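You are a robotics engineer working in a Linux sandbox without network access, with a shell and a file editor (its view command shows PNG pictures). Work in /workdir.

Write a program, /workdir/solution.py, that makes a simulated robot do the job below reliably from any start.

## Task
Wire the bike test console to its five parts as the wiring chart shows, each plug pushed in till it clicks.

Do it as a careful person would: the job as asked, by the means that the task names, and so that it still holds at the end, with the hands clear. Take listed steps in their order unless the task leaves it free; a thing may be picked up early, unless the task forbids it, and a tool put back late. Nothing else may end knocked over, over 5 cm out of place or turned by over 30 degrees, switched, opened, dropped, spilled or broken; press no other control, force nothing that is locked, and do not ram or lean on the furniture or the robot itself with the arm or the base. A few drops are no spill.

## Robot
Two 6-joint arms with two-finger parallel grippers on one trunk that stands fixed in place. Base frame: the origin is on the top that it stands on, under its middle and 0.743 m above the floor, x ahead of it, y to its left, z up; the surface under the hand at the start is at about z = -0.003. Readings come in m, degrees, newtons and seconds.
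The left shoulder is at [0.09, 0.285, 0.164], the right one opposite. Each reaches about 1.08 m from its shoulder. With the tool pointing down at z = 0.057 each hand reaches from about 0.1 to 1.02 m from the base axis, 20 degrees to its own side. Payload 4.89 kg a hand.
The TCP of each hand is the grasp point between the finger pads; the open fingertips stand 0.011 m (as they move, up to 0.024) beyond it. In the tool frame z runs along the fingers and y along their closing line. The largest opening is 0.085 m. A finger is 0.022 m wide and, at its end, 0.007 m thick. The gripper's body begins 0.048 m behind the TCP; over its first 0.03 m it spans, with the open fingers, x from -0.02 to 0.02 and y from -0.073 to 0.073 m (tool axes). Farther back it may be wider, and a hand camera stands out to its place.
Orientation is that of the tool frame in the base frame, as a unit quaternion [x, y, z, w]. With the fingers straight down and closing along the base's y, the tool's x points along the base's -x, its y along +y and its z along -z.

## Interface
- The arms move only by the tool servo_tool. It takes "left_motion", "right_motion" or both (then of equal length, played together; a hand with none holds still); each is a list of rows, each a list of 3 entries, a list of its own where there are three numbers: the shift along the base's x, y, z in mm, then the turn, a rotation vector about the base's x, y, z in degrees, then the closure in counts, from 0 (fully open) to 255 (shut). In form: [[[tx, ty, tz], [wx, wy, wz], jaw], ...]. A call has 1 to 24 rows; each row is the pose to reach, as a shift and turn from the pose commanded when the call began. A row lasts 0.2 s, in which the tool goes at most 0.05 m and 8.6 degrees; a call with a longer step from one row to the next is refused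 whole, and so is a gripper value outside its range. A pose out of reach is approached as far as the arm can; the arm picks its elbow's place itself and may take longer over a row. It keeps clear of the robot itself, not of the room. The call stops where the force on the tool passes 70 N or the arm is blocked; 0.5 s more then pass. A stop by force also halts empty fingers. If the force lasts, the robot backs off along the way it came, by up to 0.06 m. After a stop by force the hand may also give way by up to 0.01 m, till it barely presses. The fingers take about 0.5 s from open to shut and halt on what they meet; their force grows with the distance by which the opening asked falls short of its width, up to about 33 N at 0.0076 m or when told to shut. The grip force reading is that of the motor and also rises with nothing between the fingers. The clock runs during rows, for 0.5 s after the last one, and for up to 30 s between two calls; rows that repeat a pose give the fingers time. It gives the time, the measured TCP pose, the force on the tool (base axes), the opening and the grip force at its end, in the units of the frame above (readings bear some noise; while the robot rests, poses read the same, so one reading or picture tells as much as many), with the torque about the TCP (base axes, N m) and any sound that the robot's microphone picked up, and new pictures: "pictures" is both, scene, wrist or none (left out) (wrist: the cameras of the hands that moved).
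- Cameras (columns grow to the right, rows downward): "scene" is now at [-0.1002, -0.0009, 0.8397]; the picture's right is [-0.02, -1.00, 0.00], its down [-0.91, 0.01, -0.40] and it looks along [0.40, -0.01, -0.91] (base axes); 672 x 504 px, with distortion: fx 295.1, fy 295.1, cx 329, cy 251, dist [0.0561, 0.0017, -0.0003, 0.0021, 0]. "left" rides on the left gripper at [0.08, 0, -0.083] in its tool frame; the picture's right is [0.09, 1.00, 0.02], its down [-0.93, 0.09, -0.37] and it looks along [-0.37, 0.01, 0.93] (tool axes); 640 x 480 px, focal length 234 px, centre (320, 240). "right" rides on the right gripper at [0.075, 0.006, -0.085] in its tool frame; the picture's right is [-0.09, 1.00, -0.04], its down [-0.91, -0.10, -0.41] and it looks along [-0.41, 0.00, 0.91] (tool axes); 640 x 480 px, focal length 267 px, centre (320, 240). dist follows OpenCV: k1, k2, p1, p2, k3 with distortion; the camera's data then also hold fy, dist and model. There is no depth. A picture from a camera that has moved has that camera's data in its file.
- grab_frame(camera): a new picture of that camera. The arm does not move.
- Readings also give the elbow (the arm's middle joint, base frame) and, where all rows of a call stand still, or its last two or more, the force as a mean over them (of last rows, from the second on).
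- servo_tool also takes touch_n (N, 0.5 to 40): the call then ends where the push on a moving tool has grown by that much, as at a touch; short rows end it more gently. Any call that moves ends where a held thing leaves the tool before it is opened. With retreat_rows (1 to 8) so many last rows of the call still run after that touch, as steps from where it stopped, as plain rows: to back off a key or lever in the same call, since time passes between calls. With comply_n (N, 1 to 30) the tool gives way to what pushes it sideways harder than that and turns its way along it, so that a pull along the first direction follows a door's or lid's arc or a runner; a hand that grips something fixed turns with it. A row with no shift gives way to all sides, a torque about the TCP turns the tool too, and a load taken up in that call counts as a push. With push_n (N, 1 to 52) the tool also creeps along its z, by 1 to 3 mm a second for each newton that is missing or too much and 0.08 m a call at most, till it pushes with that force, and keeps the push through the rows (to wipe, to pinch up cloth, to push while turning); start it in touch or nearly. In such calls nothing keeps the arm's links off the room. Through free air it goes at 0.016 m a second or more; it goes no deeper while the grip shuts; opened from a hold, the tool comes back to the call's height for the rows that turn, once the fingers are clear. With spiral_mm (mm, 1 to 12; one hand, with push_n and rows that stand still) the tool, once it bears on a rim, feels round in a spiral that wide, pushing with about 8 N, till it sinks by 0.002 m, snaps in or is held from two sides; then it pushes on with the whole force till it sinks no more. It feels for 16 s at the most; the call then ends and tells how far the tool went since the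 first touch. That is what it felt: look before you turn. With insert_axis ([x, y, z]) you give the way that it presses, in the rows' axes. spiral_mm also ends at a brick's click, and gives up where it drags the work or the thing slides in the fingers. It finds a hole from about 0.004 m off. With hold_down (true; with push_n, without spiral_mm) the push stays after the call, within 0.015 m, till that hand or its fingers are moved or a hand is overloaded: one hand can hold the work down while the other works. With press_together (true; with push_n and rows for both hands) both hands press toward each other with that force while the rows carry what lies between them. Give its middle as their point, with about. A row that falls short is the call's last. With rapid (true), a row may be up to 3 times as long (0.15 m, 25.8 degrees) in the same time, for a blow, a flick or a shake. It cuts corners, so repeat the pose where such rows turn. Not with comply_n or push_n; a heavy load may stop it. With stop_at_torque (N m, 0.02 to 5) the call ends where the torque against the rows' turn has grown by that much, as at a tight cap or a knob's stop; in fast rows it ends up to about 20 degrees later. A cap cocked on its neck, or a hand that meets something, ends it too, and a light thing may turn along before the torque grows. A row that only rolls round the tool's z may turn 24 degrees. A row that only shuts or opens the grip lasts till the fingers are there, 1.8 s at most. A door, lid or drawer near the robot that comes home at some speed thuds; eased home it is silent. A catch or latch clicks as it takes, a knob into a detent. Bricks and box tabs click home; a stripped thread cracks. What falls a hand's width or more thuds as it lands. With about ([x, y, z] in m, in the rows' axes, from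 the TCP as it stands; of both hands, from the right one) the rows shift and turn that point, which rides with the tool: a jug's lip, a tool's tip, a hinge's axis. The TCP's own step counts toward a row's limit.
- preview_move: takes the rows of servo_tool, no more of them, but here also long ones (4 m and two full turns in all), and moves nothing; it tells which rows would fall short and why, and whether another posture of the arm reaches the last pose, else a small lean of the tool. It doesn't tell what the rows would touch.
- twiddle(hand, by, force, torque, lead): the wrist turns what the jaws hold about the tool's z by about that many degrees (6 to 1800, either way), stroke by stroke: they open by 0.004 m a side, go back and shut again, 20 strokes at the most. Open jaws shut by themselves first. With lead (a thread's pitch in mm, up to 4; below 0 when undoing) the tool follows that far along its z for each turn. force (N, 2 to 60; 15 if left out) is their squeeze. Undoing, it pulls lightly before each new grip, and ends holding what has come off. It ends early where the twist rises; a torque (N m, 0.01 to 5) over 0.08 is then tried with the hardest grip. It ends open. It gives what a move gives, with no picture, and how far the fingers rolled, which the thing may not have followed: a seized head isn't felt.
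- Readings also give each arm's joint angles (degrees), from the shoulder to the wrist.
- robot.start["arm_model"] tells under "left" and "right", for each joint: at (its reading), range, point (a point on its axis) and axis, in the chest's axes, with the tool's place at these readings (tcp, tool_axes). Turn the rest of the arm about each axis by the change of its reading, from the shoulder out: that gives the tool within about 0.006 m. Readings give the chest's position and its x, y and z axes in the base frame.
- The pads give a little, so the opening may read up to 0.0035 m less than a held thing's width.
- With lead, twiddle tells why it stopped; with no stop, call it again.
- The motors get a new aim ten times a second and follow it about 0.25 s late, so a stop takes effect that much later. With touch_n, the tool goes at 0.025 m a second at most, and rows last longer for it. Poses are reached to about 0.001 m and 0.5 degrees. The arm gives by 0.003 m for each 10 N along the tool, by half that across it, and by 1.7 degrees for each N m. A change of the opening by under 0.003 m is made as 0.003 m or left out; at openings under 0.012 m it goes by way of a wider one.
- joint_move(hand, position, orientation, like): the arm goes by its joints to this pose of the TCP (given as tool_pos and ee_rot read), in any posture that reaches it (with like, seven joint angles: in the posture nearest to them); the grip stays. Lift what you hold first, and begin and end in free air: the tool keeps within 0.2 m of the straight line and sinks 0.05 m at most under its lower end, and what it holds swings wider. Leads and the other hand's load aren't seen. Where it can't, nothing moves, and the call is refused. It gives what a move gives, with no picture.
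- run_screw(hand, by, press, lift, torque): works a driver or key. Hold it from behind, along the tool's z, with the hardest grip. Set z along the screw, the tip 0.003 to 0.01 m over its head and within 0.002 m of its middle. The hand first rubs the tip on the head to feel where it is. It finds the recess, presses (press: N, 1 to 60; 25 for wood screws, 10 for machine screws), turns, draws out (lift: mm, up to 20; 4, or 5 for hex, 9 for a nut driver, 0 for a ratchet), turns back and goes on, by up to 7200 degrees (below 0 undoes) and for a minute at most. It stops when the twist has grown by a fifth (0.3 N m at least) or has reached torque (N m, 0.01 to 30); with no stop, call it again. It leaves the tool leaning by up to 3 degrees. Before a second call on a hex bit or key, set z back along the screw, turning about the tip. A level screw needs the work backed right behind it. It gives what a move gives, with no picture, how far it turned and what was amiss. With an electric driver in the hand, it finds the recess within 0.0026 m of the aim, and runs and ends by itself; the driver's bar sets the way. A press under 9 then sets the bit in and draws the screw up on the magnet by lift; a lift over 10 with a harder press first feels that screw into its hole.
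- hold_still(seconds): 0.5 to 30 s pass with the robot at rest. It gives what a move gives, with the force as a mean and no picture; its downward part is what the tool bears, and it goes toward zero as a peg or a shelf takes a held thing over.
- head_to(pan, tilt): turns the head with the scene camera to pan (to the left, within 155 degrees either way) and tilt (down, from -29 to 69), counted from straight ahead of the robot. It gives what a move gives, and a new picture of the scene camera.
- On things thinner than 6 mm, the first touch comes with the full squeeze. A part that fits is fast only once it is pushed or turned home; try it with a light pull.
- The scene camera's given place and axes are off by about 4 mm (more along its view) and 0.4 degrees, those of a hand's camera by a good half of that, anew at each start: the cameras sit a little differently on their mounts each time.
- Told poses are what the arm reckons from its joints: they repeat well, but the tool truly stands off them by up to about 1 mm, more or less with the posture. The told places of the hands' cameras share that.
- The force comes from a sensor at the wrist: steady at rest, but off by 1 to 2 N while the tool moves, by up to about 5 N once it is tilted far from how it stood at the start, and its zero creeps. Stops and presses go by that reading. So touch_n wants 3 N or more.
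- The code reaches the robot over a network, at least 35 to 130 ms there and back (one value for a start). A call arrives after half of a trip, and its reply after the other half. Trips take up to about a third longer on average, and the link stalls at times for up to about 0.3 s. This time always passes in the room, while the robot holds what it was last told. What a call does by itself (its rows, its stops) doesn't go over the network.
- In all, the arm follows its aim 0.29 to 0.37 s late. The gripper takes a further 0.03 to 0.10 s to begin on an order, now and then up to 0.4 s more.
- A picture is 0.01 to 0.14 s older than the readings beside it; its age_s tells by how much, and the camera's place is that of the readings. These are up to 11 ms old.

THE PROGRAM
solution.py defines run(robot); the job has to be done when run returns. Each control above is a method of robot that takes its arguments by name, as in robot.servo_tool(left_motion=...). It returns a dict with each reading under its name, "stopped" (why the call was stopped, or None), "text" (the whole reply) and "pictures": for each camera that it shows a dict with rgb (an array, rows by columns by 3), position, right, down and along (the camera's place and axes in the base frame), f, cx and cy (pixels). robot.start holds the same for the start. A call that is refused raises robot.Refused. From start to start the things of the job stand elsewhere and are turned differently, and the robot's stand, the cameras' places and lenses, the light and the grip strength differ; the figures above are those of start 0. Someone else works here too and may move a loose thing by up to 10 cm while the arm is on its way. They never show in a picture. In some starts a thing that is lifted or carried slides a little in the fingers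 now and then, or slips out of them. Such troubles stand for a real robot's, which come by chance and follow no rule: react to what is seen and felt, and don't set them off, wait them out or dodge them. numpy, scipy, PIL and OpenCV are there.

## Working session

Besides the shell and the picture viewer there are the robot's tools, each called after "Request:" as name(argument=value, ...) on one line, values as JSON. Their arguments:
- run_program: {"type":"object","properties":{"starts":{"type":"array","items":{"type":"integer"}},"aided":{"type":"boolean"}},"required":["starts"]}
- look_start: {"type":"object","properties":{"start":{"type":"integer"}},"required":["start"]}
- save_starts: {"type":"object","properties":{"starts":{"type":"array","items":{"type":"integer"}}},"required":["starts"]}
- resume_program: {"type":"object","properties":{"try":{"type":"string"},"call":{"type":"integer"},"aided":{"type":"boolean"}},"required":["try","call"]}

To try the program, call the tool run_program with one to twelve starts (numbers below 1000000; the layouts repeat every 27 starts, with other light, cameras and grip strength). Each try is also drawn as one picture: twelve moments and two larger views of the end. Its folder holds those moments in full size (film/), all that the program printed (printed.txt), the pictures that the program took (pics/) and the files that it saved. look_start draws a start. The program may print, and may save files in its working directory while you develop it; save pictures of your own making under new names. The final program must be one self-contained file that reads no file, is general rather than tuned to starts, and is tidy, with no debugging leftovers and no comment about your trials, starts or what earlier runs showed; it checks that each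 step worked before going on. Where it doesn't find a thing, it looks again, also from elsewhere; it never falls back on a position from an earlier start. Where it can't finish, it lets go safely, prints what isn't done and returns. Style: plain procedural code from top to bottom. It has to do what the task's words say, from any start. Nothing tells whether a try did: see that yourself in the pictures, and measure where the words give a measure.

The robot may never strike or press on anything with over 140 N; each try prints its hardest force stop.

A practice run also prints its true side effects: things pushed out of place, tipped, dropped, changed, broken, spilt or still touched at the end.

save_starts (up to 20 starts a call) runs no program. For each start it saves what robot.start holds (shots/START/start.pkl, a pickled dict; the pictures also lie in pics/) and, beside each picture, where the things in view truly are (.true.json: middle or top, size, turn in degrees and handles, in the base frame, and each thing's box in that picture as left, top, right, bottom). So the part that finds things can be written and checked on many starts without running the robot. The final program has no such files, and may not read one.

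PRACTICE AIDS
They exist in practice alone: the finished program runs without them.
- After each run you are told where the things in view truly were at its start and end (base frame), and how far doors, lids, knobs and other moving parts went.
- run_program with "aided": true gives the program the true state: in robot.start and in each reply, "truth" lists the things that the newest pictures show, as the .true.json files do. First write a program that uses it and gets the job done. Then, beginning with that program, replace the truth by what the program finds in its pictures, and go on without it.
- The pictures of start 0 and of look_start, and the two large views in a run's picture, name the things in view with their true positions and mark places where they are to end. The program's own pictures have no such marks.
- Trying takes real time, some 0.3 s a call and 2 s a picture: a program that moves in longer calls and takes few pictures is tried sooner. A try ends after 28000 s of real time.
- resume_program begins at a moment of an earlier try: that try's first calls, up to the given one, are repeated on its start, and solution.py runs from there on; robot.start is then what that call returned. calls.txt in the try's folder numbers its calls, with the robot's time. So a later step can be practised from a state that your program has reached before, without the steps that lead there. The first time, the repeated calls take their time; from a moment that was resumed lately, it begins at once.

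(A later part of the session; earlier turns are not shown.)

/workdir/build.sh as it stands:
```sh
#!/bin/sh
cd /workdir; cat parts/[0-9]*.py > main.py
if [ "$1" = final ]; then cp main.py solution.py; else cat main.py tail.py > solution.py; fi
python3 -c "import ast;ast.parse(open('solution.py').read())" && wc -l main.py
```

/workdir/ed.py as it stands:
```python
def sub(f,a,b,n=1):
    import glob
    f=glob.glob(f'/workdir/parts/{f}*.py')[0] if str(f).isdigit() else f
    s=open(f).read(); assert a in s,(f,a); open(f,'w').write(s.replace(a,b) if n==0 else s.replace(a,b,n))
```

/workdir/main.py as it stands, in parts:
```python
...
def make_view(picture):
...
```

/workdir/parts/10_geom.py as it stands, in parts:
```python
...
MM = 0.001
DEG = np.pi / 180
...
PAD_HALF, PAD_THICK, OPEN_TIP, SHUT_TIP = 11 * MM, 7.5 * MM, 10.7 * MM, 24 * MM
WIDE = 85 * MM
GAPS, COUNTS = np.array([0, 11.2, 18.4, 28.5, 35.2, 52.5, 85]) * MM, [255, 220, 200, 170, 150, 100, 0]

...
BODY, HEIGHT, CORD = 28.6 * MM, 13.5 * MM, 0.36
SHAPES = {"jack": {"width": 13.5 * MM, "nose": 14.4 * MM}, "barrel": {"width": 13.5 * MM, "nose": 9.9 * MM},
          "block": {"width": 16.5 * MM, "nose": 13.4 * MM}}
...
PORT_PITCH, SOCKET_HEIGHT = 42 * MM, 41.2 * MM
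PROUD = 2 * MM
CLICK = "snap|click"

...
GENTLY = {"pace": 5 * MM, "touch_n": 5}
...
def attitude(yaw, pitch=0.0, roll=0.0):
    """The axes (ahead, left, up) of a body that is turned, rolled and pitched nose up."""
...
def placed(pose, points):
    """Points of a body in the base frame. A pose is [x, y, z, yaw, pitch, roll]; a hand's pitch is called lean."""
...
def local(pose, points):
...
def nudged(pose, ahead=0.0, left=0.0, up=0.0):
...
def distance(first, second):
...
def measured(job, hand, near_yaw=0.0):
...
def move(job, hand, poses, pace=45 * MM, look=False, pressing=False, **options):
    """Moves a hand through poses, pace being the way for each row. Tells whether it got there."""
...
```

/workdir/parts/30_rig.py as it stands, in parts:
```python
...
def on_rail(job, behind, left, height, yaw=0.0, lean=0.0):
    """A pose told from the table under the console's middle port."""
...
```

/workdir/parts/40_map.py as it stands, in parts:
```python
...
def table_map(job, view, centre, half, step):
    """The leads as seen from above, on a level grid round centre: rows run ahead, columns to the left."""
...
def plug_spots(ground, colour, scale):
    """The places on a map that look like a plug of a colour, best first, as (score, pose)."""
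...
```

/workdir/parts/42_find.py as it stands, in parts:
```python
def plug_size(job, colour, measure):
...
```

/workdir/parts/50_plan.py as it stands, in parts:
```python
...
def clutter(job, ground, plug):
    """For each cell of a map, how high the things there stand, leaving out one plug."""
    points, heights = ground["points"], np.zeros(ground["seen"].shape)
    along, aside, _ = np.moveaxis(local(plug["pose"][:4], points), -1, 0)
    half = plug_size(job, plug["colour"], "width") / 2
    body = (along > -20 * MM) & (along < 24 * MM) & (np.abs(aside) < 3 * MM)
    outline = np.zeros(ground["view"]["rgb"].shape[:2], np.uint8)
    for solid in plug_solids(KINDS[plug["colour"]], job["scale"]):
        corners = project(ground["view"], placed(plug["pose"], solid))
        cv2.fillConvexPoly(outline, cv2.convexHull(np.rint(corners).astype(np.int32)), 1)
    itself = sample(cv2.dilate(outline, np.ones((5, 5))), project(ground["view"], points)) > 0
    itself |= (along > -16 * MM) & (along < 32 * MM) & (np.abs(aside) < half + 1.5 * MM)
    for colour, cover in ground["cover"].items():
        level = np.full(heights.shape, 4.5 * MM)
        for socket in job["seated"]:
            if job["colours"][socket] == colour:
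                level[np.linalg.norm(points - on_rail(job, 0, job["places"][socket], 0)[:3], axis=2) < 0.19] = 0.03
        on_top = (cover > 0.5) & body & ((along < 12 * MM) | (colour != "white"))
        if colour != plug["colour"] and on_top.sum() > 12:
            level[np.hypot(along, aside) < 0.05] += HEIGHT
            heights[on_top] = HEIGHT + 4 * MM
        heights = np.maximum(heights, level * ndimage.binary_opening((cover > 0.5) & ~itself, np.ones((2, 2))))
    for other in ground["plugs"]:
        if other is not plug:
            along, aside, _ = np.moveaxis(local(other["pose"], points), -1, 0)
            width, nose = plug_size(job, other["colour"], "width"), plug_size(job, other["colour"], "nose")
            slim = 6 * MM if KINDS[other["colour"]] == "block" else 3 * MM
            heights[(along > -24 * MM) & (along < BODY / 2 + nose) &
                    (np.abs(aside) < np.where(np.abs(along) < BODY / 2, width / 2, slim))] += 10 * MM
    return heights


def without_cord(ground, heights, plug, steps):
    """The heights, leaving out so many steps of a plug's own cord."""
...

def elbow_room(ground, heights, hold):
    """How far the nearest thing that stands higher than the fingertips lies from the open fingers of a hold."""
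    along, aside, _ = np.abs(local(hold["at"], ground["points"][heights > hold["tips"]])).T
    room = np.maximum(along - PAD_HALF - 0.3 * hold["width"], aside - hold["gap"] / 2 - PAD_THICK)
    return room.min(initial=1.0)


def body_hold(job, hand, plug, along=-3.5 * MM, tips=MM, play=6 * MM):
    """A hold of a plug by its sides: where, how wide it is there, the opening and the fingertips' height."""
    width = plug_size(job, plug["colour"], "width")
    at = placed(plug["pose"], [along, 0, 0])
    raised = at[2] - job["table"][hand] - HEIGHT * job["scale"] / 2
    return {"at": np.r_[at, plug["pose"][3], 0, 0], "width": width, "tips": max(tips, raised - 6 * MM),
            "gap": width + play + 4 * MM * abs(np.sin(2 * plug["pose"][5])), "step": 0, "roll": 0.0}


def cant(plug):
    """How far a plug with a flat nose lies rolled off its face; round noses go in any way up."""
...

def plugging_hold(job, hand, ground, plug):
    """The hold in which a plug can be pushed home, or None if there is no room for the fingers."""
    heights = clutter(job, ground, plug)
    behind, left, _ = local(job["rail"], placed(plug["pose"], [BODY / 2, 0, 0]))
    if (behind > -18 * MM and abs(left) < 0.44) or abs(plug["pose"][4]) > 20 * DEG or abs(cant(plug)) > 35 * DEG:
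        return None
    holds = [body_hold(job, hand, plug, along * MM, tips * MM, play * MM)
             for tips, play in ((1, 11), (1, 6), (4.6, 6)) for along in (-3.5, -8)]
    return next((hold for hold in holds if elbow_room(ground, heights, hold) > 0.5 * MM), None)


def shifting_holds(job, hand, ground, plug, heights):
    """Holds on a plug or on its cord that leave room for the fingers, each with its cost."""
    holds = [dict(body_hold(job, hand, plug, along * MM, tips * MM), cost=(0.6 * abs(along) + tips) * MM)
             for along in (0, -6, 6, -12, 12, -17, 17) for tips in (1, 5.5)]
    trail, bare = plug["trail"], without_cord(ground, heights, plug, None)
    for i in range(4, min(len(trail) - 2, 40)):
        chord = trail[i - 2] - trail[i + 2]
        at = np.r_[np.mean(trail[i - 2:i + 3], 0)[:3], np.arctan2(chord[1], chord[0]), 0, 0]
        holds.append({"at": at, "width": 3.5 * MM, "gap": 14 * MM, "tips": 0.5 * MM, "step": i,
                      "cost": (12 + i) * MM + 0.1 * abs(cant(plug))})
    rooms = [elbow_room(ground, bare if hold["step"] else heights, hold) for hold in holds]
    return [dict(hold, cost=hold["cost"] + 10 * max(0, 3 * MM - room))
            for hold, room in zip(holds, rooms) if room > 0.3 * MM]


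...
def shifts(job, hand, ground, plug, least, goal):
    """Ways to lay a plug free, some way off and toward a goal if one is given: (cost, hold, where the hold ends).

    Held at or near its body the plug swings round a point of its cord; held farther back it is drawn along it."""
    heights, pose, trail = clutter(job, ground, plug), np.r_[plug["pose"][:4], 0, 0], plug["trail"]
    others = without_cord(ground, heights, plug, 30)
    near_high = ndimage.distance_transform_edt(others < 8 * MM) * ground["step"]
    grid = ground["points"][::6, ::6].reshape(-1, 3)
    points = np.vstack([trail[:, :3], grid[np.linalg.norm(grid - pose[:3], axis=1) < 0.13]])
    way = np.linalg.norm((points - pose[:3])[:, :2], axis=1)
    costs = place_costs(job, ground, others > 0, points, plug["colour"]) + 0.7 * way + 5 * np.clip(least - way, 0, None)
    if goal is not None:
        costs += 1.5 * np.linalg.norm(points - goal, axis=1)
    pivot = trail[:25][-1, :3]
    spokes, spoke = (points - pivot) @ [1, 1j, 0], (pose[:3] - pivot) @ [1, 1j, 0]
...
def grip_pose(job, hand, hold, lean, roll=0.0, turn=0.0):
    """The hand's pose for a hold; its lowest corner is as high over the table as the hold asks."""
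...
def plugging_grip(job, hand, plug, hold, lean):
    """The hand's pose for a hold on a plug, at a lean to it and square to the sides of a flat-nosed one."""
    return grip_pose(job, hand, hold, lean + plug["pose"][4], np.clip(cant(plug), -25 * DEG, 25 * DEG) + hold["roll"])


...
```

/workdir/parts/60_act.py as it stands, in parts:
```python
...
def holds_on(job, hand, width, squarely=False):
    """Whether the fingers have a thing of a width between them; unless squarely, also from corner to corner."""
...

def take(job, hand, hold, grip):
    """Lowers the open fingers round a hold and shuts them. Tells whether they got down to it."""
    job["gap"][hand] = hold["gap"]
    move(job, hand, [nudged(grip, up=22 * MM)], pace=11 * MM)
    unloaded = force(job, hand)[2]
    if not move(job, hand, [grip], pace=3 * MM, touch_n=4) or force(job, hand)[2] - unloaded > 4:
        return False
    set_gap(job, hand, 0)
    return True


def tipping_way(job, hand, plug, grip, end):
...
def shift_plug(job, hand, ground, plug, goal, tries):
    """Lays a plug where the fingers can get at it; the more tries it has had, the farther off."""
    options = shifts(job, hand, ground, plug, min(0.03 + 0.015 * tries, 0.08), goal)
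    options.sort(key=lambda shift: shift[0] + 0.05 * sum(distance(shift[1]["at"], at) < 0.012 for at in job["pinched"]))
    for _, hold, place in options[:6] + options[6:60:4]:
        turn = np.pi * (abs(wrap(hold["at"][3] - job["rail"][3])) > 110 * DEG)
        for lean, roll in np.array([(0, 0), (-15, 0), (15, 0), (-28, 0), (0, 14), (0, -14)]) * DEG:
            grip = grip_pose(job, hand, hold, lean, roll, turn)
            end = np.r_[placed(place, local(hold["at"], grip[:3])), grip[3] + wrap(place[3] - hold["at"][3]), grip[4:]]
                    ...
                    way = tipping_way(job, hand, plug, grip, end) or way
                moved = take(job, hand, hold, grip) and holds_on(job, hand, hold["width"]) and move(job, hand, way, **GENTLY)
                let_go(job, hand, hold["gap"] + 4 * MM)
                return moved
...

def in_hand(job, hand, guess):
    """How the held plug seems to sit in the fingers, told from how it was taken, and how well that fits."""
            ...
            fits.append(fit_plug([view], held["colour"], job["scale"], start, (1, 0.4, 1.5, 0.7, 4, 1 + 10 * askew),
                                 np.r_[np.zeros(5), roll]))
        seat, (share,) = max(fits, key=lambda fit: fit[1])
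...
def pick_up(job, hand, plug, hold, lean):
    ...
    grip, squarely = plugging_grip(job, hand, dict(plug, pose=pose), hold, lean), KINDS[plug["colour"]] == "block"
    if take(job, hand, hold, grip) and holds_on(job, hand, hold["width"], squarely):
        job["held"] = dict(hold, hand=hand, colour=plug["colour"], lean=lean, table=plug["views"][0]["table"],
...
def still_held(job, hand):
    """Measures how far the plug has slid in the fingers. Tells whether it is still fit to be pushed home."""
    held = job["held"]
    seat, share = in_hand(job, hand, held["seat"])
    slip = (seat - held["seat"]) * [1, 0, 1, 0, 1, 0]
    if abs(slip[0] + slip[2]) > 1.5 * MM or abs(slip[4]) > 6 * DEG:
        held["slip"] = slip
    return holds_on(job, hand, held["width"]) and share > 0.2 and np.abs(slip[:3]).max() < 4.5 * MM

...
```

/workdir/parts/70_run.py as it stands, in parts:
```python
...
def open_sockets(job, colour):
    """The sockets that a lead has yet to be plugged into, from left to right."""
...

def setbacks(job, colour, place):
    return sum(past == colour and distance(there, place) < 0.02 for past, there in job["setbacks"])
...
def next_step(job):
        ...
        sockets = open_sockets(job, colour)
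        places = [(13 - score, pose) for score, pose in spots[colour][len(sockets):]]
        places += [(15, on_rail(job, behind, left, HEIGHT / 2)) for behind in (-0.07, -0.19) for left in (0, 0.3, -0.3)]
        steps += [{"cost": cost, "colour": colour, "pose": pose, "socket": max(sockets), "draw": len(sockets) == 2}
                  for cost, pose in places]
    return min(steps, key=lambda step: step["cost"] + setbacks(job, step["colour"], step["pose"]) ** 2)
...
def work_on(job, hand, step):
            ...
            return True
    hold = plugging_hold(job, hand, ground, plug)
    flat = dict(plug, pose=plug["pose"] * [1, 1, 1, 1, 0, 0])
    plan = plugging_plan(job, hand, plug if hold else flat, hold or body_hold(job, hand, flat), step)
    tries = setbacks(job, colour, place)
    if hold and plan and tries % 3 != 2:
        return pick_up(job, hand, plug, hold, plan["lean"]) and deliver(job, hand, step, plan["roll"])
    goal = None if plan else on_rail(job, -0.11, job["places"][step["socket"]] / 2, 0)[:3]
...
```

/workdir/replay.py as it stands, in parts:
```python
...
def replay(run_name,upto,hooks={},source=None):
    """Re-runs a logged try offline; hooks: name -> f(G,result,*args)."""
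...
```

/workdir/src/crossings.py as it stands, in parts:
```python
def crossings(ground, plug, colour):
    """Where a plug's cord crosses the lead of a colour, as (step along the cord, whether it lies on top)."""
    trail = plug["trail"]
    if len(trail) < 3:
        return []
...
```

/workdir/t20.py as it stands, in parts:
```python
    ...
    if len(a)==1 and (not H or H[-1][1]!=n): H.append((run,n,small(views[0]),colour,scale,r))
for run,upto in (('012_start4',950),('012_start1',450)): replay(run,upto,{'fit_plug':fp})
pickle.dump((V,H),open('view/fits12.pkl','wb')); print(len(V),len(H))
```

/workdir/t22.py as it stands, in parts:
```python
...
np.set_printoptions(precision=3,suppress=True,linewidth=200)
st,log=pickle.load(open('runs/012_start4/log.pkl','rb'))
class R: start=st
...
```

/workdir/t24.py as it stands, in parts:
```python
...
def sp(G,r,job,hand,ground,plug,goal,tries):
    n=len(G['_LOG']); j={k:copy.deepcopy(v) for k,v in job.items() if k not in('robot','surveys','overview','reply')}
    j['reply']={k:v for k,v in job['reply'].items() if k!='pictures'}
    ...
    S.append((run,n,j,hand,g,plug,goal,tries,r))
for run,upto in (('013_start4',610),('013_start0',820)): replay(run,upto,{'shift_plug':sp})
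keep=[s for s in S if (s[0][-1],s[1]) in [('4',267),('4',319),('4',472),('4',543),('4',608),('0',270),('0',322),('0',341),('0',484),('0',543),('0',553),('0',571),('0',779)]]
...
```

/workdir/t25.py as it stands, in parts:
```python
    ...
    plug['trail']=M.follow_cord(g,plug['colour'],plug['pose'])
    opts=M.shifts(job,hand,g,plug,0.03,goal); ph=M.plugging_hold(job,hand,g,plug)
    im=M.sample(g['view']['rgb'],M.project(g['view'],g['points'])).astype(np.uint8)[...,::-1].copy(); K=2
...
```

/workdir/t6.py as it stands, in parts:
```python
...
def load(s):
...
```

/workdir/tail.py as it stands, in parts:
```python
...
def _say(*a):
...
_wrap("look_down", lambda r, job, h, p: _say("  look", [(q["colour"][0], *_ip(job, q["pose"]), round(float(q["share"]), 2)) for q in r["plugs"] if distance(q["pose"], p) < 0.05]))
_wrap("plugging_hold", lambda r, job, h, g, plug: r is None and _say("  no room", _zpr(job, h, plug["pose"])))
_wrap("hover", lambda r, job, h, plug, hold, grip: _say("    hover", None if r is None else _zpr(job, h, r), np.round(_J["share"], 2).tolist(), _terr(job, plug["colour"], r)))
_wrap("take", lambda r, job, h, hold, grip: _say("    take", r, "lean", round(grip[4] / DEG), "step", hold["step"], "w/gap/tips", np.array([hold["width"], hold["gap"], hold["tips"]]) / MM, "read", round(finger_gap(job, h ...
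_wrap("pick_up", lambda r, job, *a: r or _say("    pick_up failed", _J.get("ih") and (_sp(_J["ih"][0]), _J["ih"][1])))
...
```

View /workdir/view/a.png

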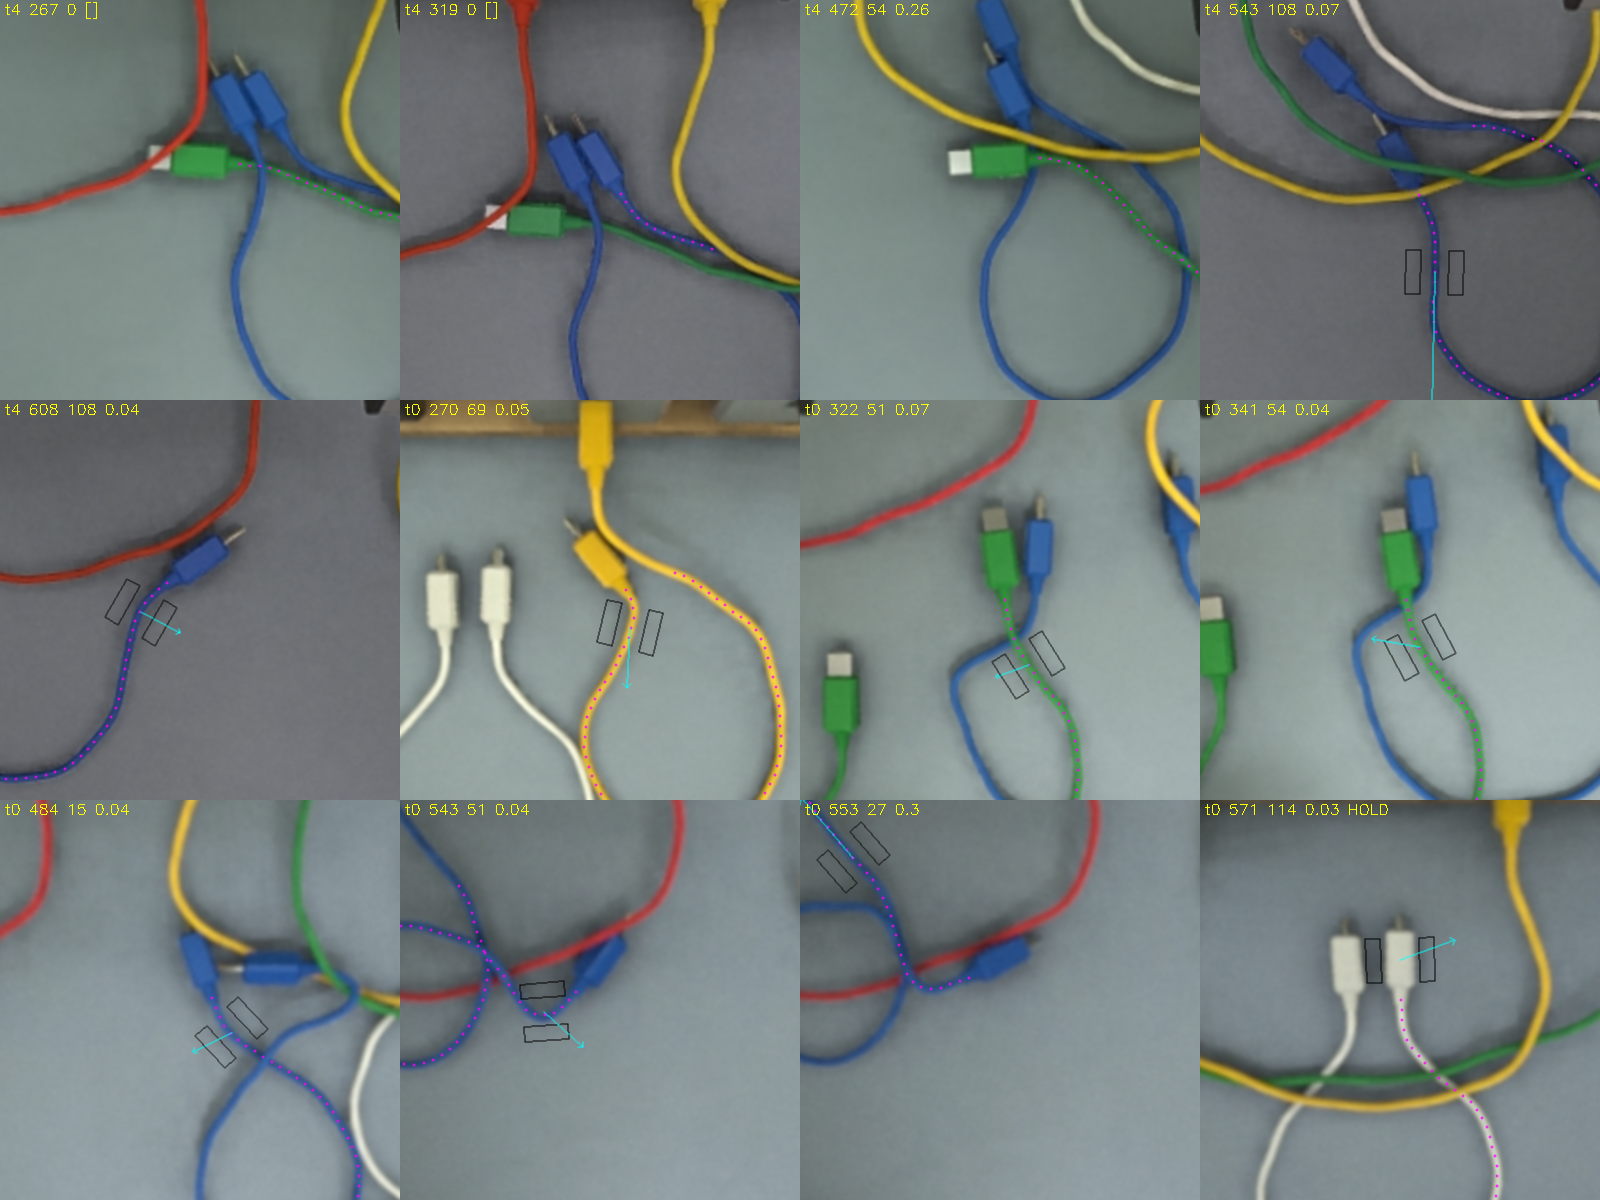

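```bash
cd /workdir && cat > heldstat.py <<'E'
import re,sys,glob,numpy as np
R=[]
for f in sorted(sum([glob.glob(f'runs/{a}*/trace.txt') for a in sys.argv[1:]],[])):
    L=open(f).read().split('\n')
    for i,l in enumerate(L):
        if 'NEXT' in l or 'REDO' in l: cur=l.split()
        if ' take ' in l: tk=l
        if ' hover ' in l: hv=l
        if ' held ' in l and 'err' in l:
            v=[float(x) for x in re.findall(r'-?\d+\.?\d*',l.split('held')[1])]
            res=re.search(r'push (\w+)',L[i+1]); h=[float(x) for x in re.findall(r'-?\d+\.?\d*',hv.split('hover')[1])]
            R.append((f[5:-10],l.split()[0][1:],cur[3][0],'left' in cur,v[:11],res and res[1],h[1:3]))
ok=np.array([r[4] for r in R if r[5]=='clicked'])
np.set_printoptions(precision=1,suppress=True,linewidth=200)
print(len(R),len(ok),'\nseat0 xzp, seat1 xzp, share, err xyz, tilt'); print(ok.mean(0)); print(ok.std(0)); print(ok.min(0)); print(ok.max(0))
for r in R:
    if r[5]!='clicked' or abs(r[4][4])>1.6 or abs(r[4][5]-2)>4: print(*r[:4],np.array(r[4]),*r[5:])
E
python3 heldstat.py 012 013
cat > t26.py <<'E'
from replay import *
import numpy as np,copy
S=[]
def ov(G,r,job):
    S.append((run,len(G['_LOG']),{k:copy.deepcopy(job[k]) for k in('rail','seated','colours','places','scale','setbacks')},G['_LOG'][-1][2]))
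for run,upto in (('013_start4',650),('013_start0',950),('012_start4',950),('012_start1',450)): replay(run,upto,{'overview':ov})
pickle.dump(S,open('view/over13.pkl','wb')); print(len(S))
E
python3 t26.py
```

```text
50 45 
seat0 xzp, seat1 xzp, share, err xyz, tilt
[ 0.4 -0.5  1.   0.5 -0.5  1.9  0.7  0.4  0.   0.3 91.2]
[0.4 0.5 1.5 0.4 0.4 1.5 0.1 0.6 0.4 0.9 1.8]
[-0.7 -1.6 -2.3 -0.2 -1.2 -2.5  0.3 -1.8 -0.8 -1.3 87. ]
[ 1.3  0.4  4.7  1.2  0.4  5.1  0.9  1.8  0.8  2.6 98. ]
012_start4 386 w True [ 0.5  0.3 -1.5  1.4  0.  -7.1  0.4  1.3 -1.4 -2.2 83. ] stuck [7.6, 3.1]
012_start4 932 g False [ 0.5  2.3  9.   0.2  2.   9.1  0.6  1.5  0.3 -3.7 99. ] missed [-8.3, 6.2]
013_start0 395 g True [ 0.  -0.5  0.3 -0.1  1.   1.   0.6 -0.7 -1.3 -0.3 90. ] missed [0.0, -10.4]
013_start0 733 b False [  0.7   1.9   6.1   0.6   2.6   5.8   0.5   3.8   0.4  -6.2 106. ] stuck [-0.0, 0.0]
013_start0 835 b True [ 0.4 -3.  -6.9 -0.1 -2.1 -6.1  0.7 -0.2 -0.9  2.5 82. ] missed [19.0, -27.0]
013_start4 129 w False [ 0.5  0.2 -0.9  0.7  0.2 -2.5  0.5 -0.   0.8  1.2 90. ] clicked [-0.0, -0.0]
All ten plugs clicked and are seen in their sockets.
102
```

```bash
cd /workdir && python3 - <<'E'
from ed import sub
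sub(40,"def plug_spots(ground, colour, scale):","def plug_spots(ground, colour, scale, least=0.42):")
sub(40,"scores.max() > 0.42 and","scores.max() > least and")
E
./build.sh; cat > t27.py <<'E'
import pickle,numpy as np,cv2,main as M
S=pickle.load(open('view/over13.pkl','rb')); T=[];F=[];miss=[]
for run,n,job,q in S:
    p=dict(q['pictures']['scene']); p['rgb']=cv2.imdecode(p['rgb'],1)
    g=M.table_map(job,M.make_view(p),M.on_rail(job,-0.17,0,M.HEIGHT/2)[:3],(0.25,0.6),2*M.MM)
    for c in M.KINDS:
        k=len(M.open_sockets(job,c))
        if not k: continue
        sp=M.plug_spots(g,c,job['scale'],0.15)[:k]; tr=[np.array(t['centre']) for t in q['truth'] if t['name']==c+' plug' and t['centre'][2]<.03]
        for s,pose in sp:
            d=min([M.distance(pose,t) for t in tr]+[1])
            if s<.5 or d>.025: (T if d<.025 else F).append((run[1:3]+run[-1],n,c[0],round(float(s),2),round(d*1000)))
        if len(sp)<k: miss.append((run[1:3]+run[-1],n,c[0]))
print('true weak',len(T),T[:30]); print('false',len(F),F[:30]); print('miss',len(miss),miss[:20])
E
python3 t27.py
```

```text
1408 main.py
true weak 1 [('134', 228, 'b', 0.37, 16)]
false 9 [('134', 208, 'b', 0.51, 27), ('124', 532, 'w', 0.61, 127), ('124', 912, 'y', 0.54, 1000), ('124', 912, 'w', 0.59, 1000), ('124', 916, 'y', 0.54, 1000), ('124', 916, 'w', 0.59, 1000), ('121', 49, 'b', 0.53, 32), ('121', 81, 'b', 0.53, 32), ('121', 110, 'b', 0.53, 32)]
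miss 0 []
```

```bash
cd /workdir && python3 - <<'E'
from ed import sub
sub(40,"def plug_spots(ground, colour, scale, least=0.42):","def plug_spots(ground, colour, scale):")
sub(40,"scores.max() > least and","scores.max() > 0.38 and")
sub(10,"WIDE = 85 * MM\n","BACKING_THICK, BACKING_FROM, WIDE = 14 * MM, 6 * MM, 85 * MM\n")
# cords and plugs apart
sub(50,'''    """For each cell of a map, how high the things there stand, leaving out one plug."""''',
'''    """For each cell of a map, how high the things there stand, leaving out one plug.

    A cord that hangs over the table gives way, so it counts as lower than a plug."""''')
sub(50,"level = np.full(heights.shape, 4.5 * MM)","level = np.full(heights.shape, LYING)")
sub(50,"axis=2) < 0.19] = 0.03","axis=2) < 0.19] = HANGING")
sub(50,'''            level[np.hypot(along, aside) < 0.05] += HEIGHT
            heights[on_top] = HEIGHT + 4 * MM
''','''            level[np.hypot(along, aside) < 0.05] = heights[on_top] = HANGING
''')
sub(50,"width / 2, slim))] += 10 * MM","width / 2, slim))] = HEIGHT")
sub(10,"PROUD = 2 * MM\n","PROUD = 2 * MM\n")
sub(10,"SHAPES = {","LYING, HANGING = 4.5 * MM, 6 * MM\nSHAPES = {")
sub(50,'''    along, aside, _ = np.abs(local(hold["at"], ground["points"][heights > hold["tips"]])).T
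    room = np.maximum(along - PAD_HALF - 0.3 * hold["width"], aside - hold["gap"] / 2 - PAD_THICK)
    return room.min(initial=1.0)
''','''    high = heights > hold["tips"]
    along, aside, _ = np.abs(local(hold["at"], ground["points"][high])).T
    thick = np.where(heights[high] > hold["tips"] + BACKING_FROM, BACKING_THICK, PAD_THICK)
    room = np.maximum(along - PAD_HALF - 0.15 * hold["width"], aside - hold["gap"] / 2 - thick)
    return room.min(initial=1.0), room[heights[high] > HANGING].min(initial=1.0)
''')
sub(50,'"""How far the nearest thing that stands higher than the fingertips lies from the open fingers of a hold."""',
'"""How far the open fingers of a hold are from the nearest thing higher than their tips, and the nearest plug."""')
sub(50,'''    return {"at": np.r_[at, plug["pose"][3], 0, 0], "width": width, "tips": max(tips, raised - 6 * MM),
            "gap": width + play + 4 * MM * abs(np.sin(2 * plug["pose"][5])), "step": 0, "roll": 0.0}''',
'''    return {"at": np.r_[at, plug["pose"][3], 0, 0], "width": width, "tips": max(tips, raised - 6 * MM), "step": 0,
            "gap": width + play + 4 * MM * abs(np.sin(2 * plug["pose"][5])), "raised": max(raised, 0), "roll": 0.0}''')
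sub(50,'''def plugging_hold(job, hand, ground, plug):
    """The hold in which a plug can be pushed home, or None if there is no room for the fingers."""''',
'''def plugging_hold(job, hand, ground, plug, brush):
    """The hold in which a plug can be pushed home, brushing cords aside by no more than so far, or None."""''')
sub(50,'''    return next((hold for hold in holds if elbow_room(ground, heights, hold) > 0.5 * MM), None)''',
'''    rooms = [elbow_room(ground, heights, hold) for hold in holds]
    return next((hold for least in (0.5 * MM, 0.5 * MM - brush) for hold, (room, plug_room) in zip(holds, rooms)
                 if room > least and plug_room > 0.5 * MM), None)''')
sub(50,"for along in (-3.5, -8)]","for along in (-3.5, -8)]")
sub(50,'''"""Holds on a plug or on its cord that leave room for the fingers, each with its cost."""''','''"""Holds on a plug or on its cord, each with a cost that grows as the room for the fingers shrinks."""''')
sub(50,'''    trail, bare = plug["trail"], without_cord(ground, heights, plug, None)
''','''    trail = plug["trail"]
''')
sub(50,'''"tips": 0.5 * MM, "step": i,
                      "cost": (12 + i) * MM + 0.1 * abs(cant(plug))})
    rooms = [elbow_room(ground, bare if hold["step"] else heights, hold) for hold in holds]
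    return [dict(hold, cost=hold["cost"] + 10 * max(0, 3 * MM - room))
            for hold, room in zip(holds, rooms) if room > 0.3 * MM]
''','''"tips": 0.5 * MM, "step": i, "raised": 0,
                      "cost": (12 + i) * MM + 0.1 * abs(cant(plug)) + 3 * holds[0]["raised"]})
    for hold in holds:
        room, plug_room = elbow_room(ground, heights, hold)
        hold["cost"] += 8 * max(0, 2.5 * MM - room) + 0.03 * (room < 0) + 100 * max(0, 0.5 * MM - plug_room)
    return holds
''')
sub(50,"ndimage.distance_transform_edt(others < 8 * MM)","ndimage.distance_transform_edt(others < HANGING)")
sub(50,'''"""The hand's pose for a hold on a plug, at a lean to it and square to the sides of a flat-nosed one."""
    return grip_pose(job, hand, hold, lean + plug["pose"][4], np.clip(cant(plug), -25 * DEG, 25 * DEG) + hold["roll"])''',
'''"""The hand's pose for a hold on a plug, at a lean to it. The fingers square up a small cant as they shut."""
    roll = cant(plug) - np.clip(cant(plug), -15 * DEG, 15 * DEG)
    return grip_pose(job, hand, hold, lean + plug["pose"][4], roll + hold["roll"])''')
# take
sub(60,'''def take(job, hand, hold, grip):
    """Lowers the open fingers round a hold and shuts them. Tells whether they got down to it."""''',
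'''def take(job, hand, hold, grip, highest):
    """Lowers the open fingers round a hold and shuts them, unless their tips stop higher over its underside."""''')
sub(60,'''unloaded > 4:
        return False
''','''unloaded > 4:
        short = measured(job, hand)[2] - grip[2]
        if hold["tips"] + short > hold["raised"] + highest:
            return False
        move(job, hand, [nudged(grip, up=short + MM)])
''')
sub(60,'''                moved = take(job, hand, hold, grip) and holds_on(job, hand, hold["width"]) and move(job, hand, way, **GENTLY)
''','''                moved = take(job, hand, hold, grip, 8 * MM) and holds_on(job, hand, hold["width"])
                short = job["aim"][hand][2] - grip[2]
                moved = moved and move(job, hand, [nudged(pose, up=short) for pose in way], **GENTLY)
''')
sub(60,"if take(job, hand, hold, grip) and holds_on(job, hand, hold[\"width\"], squarely):","if take(job, hand, hold, grip, 4.5 * MM) and holds_on(job, hand, hold[\"width\"], squarely):")
# in hand
sub(60,'''                                 np.r_[np.zeros(5), roll]))''','''                                 np.r_[guess[:5] * [1, 0, 1, 0, 1], roll]))''')
sub(60,'''    """Measures how far the plug has slid in the fingers. Tells whether it is still fit to be pushed home."""
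    held = job["held"]
    seat, share = in_hand(job, hand, held["seat"])
    slip = (seat - held["seat"]) * [1, 0, 1, 0, 1, 0]
    if abs(slip[0] + slip[2]) > 1.5 * MM or abs(slip[4]) > 6 * DEG:
        held["slip"] = slip
''','''    """Measures how far the plug has slid in the fingers. Tells whether it is still fit to be pushed home."""
    held = job["held"]
    seat, share = in_hand(job, hand, held["seat"])
    slip = seat * [1, 0, 1, 0, 1, 0]
    if abs(slip[0] + slip[2]) > 1.5 * MM or abs(slip[4]) > 6 * DEG:
        held["slip"] = slip
''')
sub(70,'''    hold = plugging_hold(job, hand, ground, plug)
''','''    tries = setbacks(job, colour, place)
    hold = plugging_hold(job, hand, ground, plug, min(tries, 2) * 4 * MM)
''')
sub(70,'''    tries = setbacks(job, colour, place)
    if hold and plan''','''    if hold and plan''')
sub(70,'''        places = [(13 - score''','''        known = min([step["cost"] for step in steps if step["colour"] == colour], default=0)
        places = [(13 - score''')
sub(70,'''        steps += [{"cost": cost, "colour": colour, "pose": pose, "socket": max(sockets), "draw": len(sockets) == 2}
                  for cost, pose in places]''','''        steps += [{"cost": known + cost, "colour": colour, "pose": pose, "socket": max(sockets),
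                   "draw": len(sockets) == 2} for cost, pose in places]''')
sub('tail.py',"lambda r, job, h, g, plug: r is None","lambda r, job, h, g, plug, *a: r is None")
sub('tail.py',"lambda r, job, h, hold, grip: _say(\"    take\"","lambda r, job, h, hold, grip, *a: _say(\"    take\"")
sub('t25.py',"M.plugging_hold(job,hand,g,plug)","M.plugging_hold(job,hand,g,plug,0)")
E
./build.sh; python3 t25.py
cat > t28.py <<'E'
from replay import *
import numpy as np,copy
S=[]
def ih(G,r,job,hand,guess):
    j={k:copy.deepcopy(job[k]) for k in('held','mount','scale','reply')}
    S.append((run,len(G['_LOG']),j,hand,bool(guess.any()),G['_J']['truth']))
for run,upto in (('013_start4',650),('013_start0',950),('012_start4',950),('012_start1',450)): replay(run,upto,{'in_hand':ih})
pickle.dump(S,open('view/inhand13.pkl','wb')); print(len(S))
E
python3 t28.py
```

```text
1422 main.py
All ten plugs clicked and are seen in their sockets.
99
```

View /workdir/view/a.png

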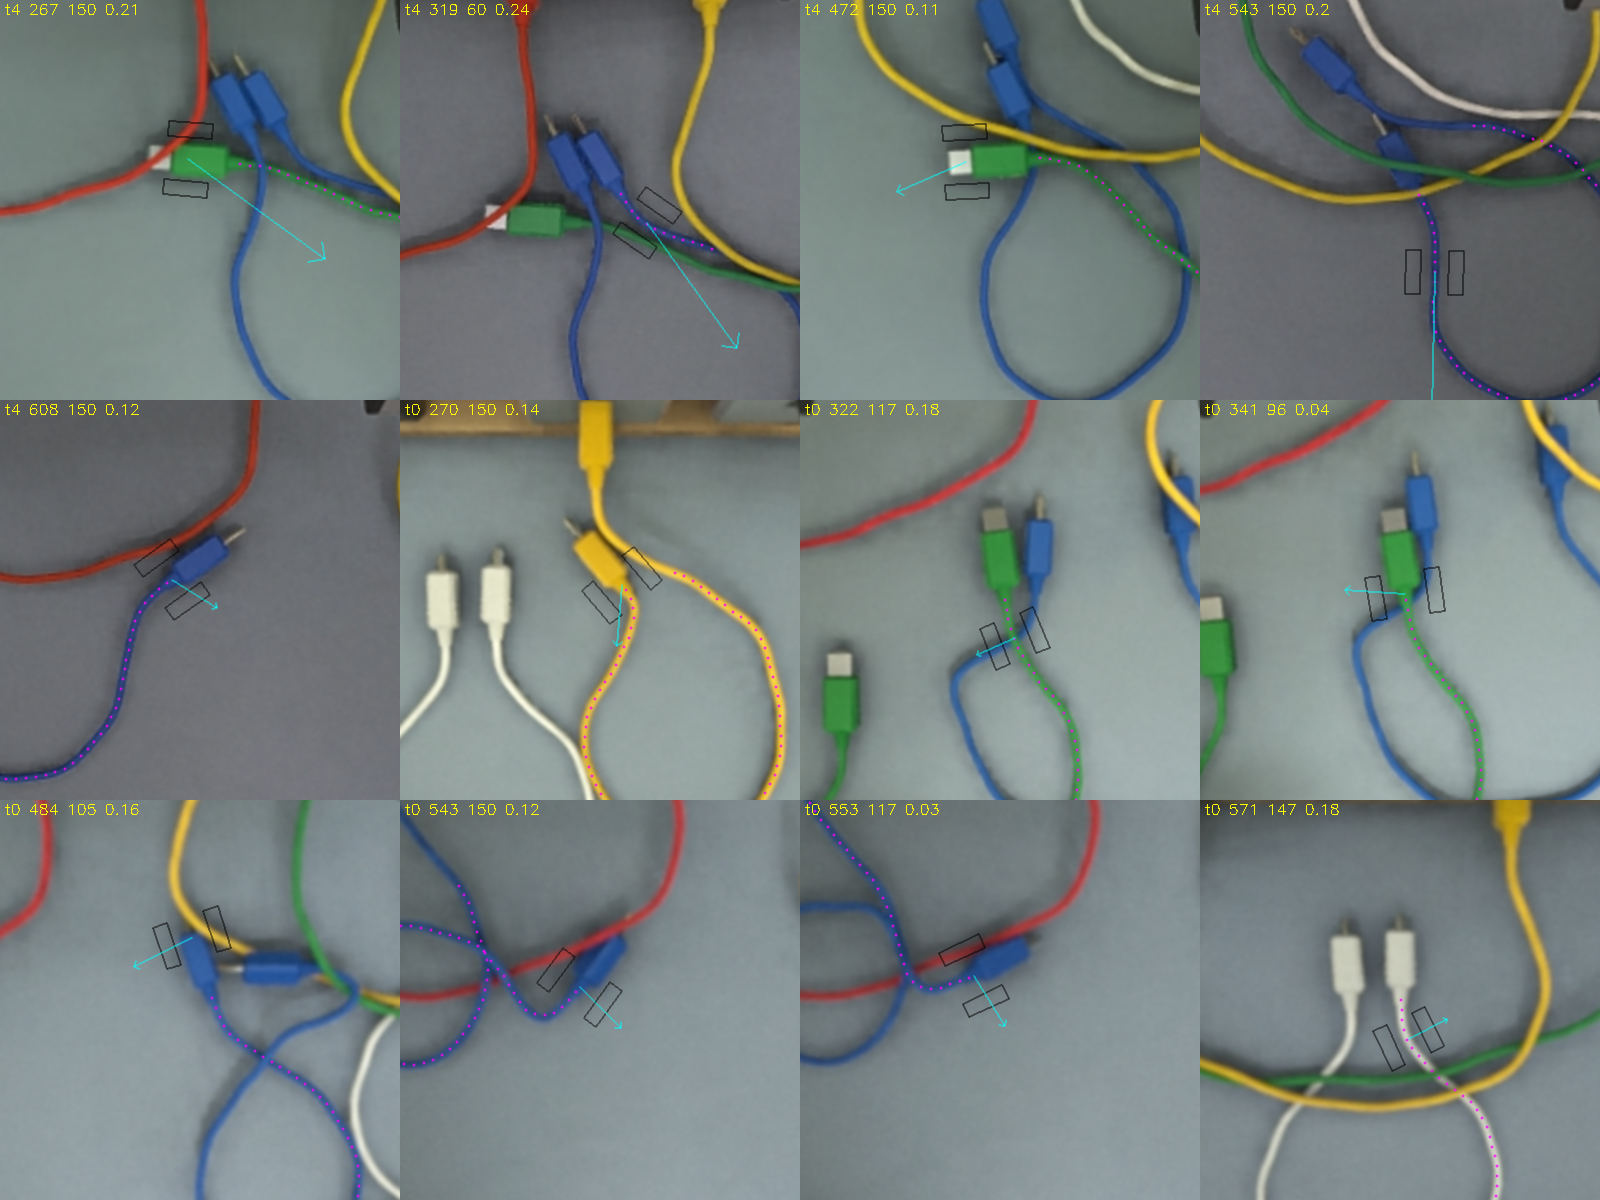

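```bash
cd /workdir && python3 - <<'E'
from ed import sub
import re
sub(10,"LYING, HANGING = 4.5 * MM, 6 * MM","LYING, HANGING = 4.5 * MM, 30 * MM")
sub(50,'''leaving out one plug.

    A cord that hangs over the table gives way, so it counts as lower than a plug."""''','''leaving out one plug."""''')
s=open('parts/50_plan.py').read()
a=s.index("def elbow_room"); b=s.index("def body_hold")
s=s[:a]+'''def crowding(ground, heights, hold, margin):
    """How much stands in the way of a hold's open fingers. Cords give way, so they count far less than plugs."""
    high = heights > hold["tips"]
    along, aside, _ = np.abs(local(hold["at"], ground["points"][high])).T
    solid = heights[high] == HEIGHT
    thick = np.where(solid & (HEIGHT > hold["tips"] + BACKING_FROM), BACKING_THICK, PAD_THICK)
    room = np.maximum(along - PAD_HALF - 0.15 * hold["width"], aside - hold["gap"] / 2 - thick)
    return np.where(solid, 30, 1)[room < margin].sum()


'''+s[b:]
open('parts/50_plan.py','w').write(s)
sub(50,'''    rooms = [elbow_room(ground, heights, hold) for hold in holds]
    return next((hold for least in (0.5 * MM, 0.5 * MM - brush) for hold, (room, plug_room) in zip(holds, rooms)
                 if room > least and plug_room > 0.5 * MM), None)''','''    hold = min(holds, key=lambda hold: crowding(ground, heights, hold, 0.5 * MM))
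    return hold if crowding(ground, heights, hold, 0.5 * MM) <= bearable else None''')
sub(50,'''def plugging_hold(job, hand, ground, plug, brush):
    """The hold in which a plug can be pushed home, brushing cords aside by no more than so far, or None."""''',
'''def plugging_hold(job, hand, ground, plug, bearable):
    """The hold in which a plug can be pushed home, or None if it is too crowded for the fingers."""''')
sub(50,'''    trail = plug["trail"]
''','''    trail, bare = plug["trail"], without_cord(ground, heights, plug, None)
''')
sub(50,'''        room, plug_room = elbow_room(ground, heights, hold)
        hold["cost"] += 8 * max(0, 2.5 * MM - room) + 0.03 * (room < 0) + 100 * max(0, 0.5 * MM - plug_room)
''','''        hold["cost"] += 0.012 * np.sqrt(crowding(ground, bare if hold["step"] else heights, hold, 1.5 * MM))
''')
sub(50,'''                      "cost": (12 + i) * MM + 0.1 * abs(cant(plug)) + 3 * holds[0]["raised"]})''',
'''                      "cost": (12 + i) * MM + 0.1 * abs(cant(plug)) + 3 * holds[0]["raised"] + 0.05 * bend ** 2})''')
sub(50,"        chord = trail[i - 2] - trail[i + 2]\n","        chord = trail[i - 2] - trail[i + 2]\n        bend = max(0, abs(chord[3]) - 30 * DEG)\n")
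sub(70,"min(tries, 2) * 4 * MM)","5 + 25 * min(tries, 2))")
sub('t25.py',"g,plug,0)","g,plug,5)")
E
./build.sh; python3 t25.py
cat > t29.py <<'E'
import pickle,numpy as np,main as M
np.set_printoptions(precision=1,suppress=True,linewidth=200)
S=pickle.load(open('view/inhand13.pkl','rb')); R=[]
for run,n,job,hand,second,truth in S:
    if not second: first=M.in_hand(job,hand,np.zeros(6))[0]; continue
    seat,share=M.in_hand(job,hand,first); held=job['held']; pose=M.measured(job,hand); c=held['colour']
    p=np.r_[M.placed(pose,held['middle']),pose[3],pose[4]-held['lean'],pose[5]]
    ctr=M.placed(p,[M.plug_size(job,c,'nose')/2,0,0]); t=min([t for t in truth if t['name']==c+' plug'],key=lambda t:np.linalg.norm(ctr-t['centre']))
    d=(t['centre']-ctr)@M.attitude(p[3])*1000; tipz=d[2]+21*np.sin((t['tilt']-90)*M.DEG)
    est=M.placed(seat*[1,0,1,0,1,0],[.028,0,0])[2]*1000
    R.append([seat[0]*1000,seat[2]*1000,(seat[0]+seat[2])*1000,seat[4]/M.DEG,t['tilt']-90,est,tipz])
    if abs(R[-1][2])>1.2 or abs(R[-1][3])>5 or abs(tipz)>1.8: print(run[1:3]+run[-1],n,c[0],hand[0],np.array(R[-1]),round(share,2))
R=np.array(R); print('x z x+z pitch truepitch esttip truetip'); print(np.median(R,0)); print(np.percentile(R,84,axis=0)-np.percentile(R,50,axis=0))
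E
python3 t29.py
```

```text
1420 main.py
134 67 w r [1.2 0.1 1.3 1.3 0.  0.7 0.1] 0.41
134 129 w r [ 1.2  0.7  1.8 -6.6  0.  -2.5 -1.2] 0.54
134 244 r l [ 2.3 -1.1  1.2  3.6  0.   0.7  0.4] 0.73
130 733 b r [ 0.7  2.   2.7 11.2 16.   7.4 12. ] 0.49
130 835 b l [ 0.7 -2.8 -2.1 -6.1 -8.  -5.8 -5.5] 0.68
124 175 b l [ 1.9 -1.9 -0.   5.8  3.   1.   1.6] 0.66
124 386 w l [ 2.3 -0.9  1.4 -4.4 -7.  -3.1 -0.4] 0.45
124 706 g r [ 0.2 -1.4 -1.2  4.6  8.   0.8  1.5] 0.68
124 740 r l [ 1.1 -1.2 -0.1  5.2  1.   1.4  0.6] 0.78
124 771 r l [ 1.9 -1.6  0.3  5.6  3.   1.2  0.7] 0.67
124 932 g r [ 0.7  1.4  2.1 11.8  9.   7.1  7. ] 0.61
121 127 y r [ 1.8 -1.6  0.2  7.   1.   1.8  1.5] 0.86
121 210 b r [ 1.8 -1.   0.8  4.7  3.   1.3  2. ] 0.76
121 385 r r [ 0.4 -1.3 -0.9  7.6  2.   2.4  0.1] 0.73
x z x+z pitch truepitch esttip truetip
[ 1.1 -1.1  0.1  3.1  0.5  0.5  0.2]
[0.8 1.2 0.8 1.6 2.5 0.8 1.3]
```

View /workdir/view/a.png

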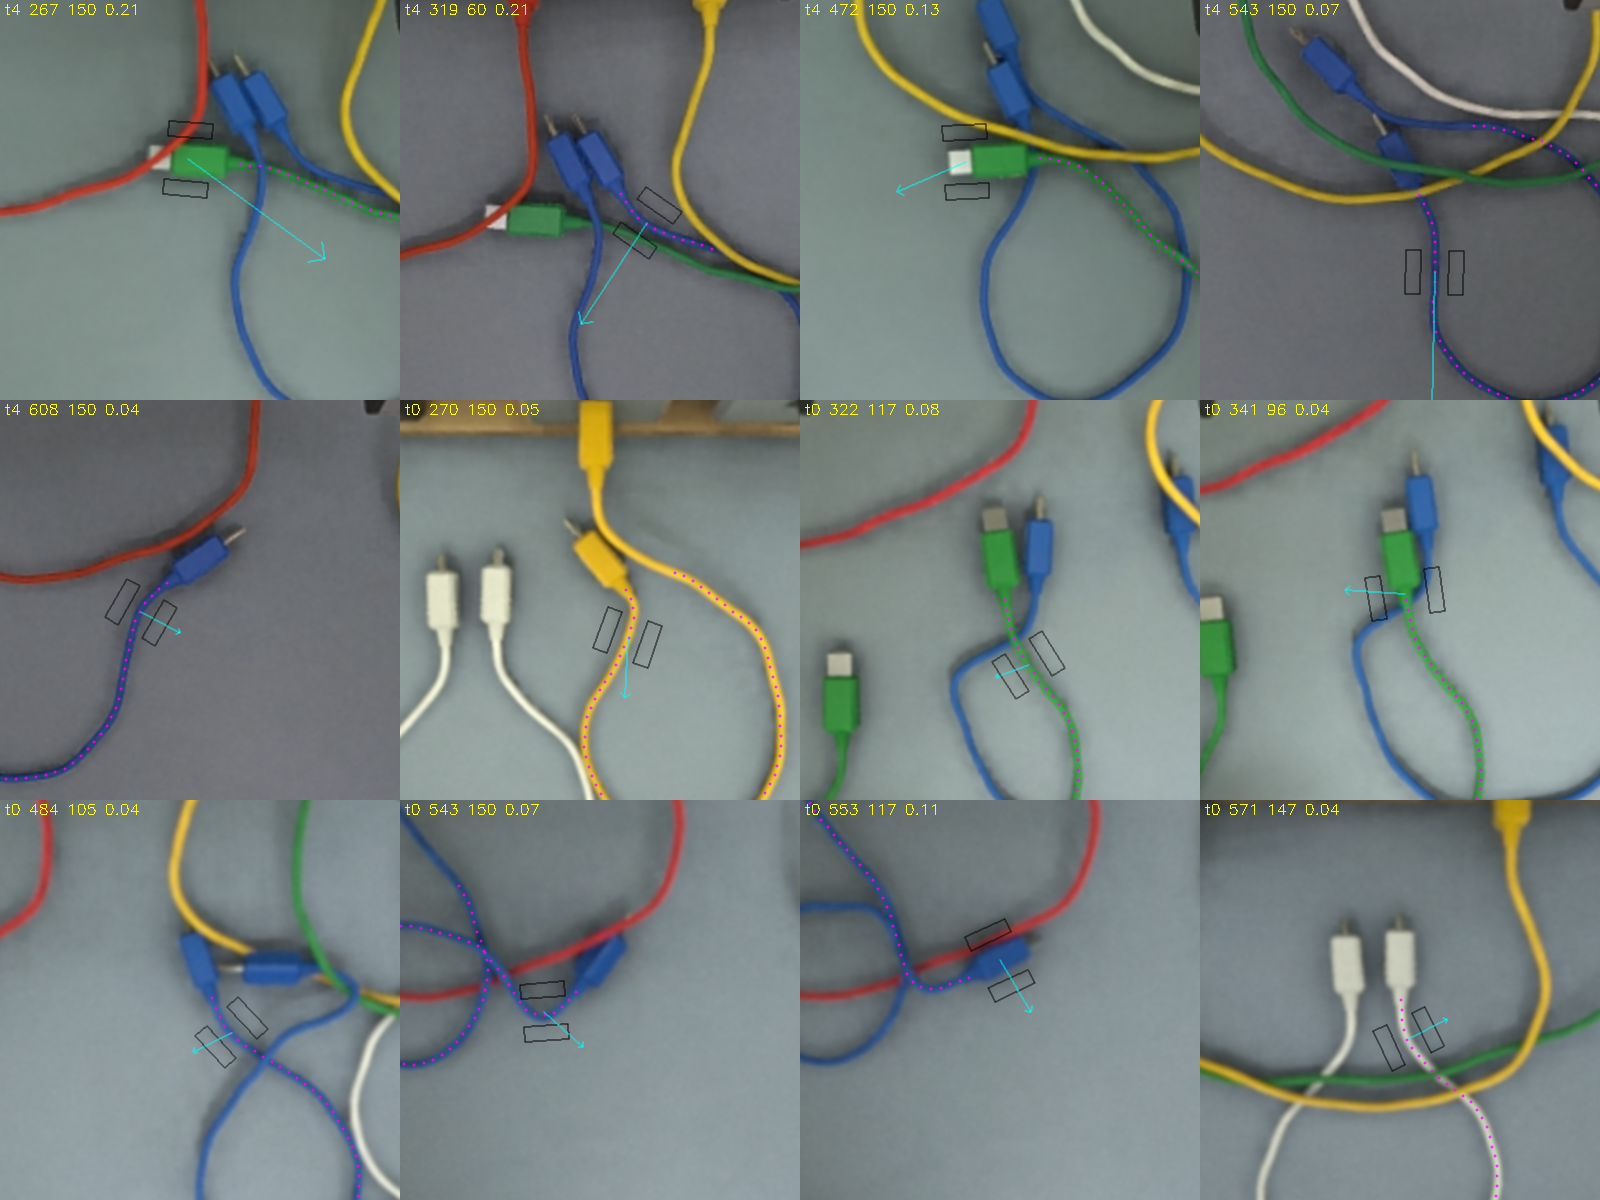

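```bash
cd /workdir && python3 - <<'E'
from ed import sub
sub(60,"if abs(slip[0] + slip[2]) > 1.5 * MM or abs(slip[4]) > 6 * DEG:","if abs(placed(slip, [BODY, 0, 0])[2]) > 2.7 * MM or abs(slip[4]) > 8 * DEG:")
sub(70,"range(50 if","range(60 if")
E
./build.sh
```

```text
1420 main.py
```

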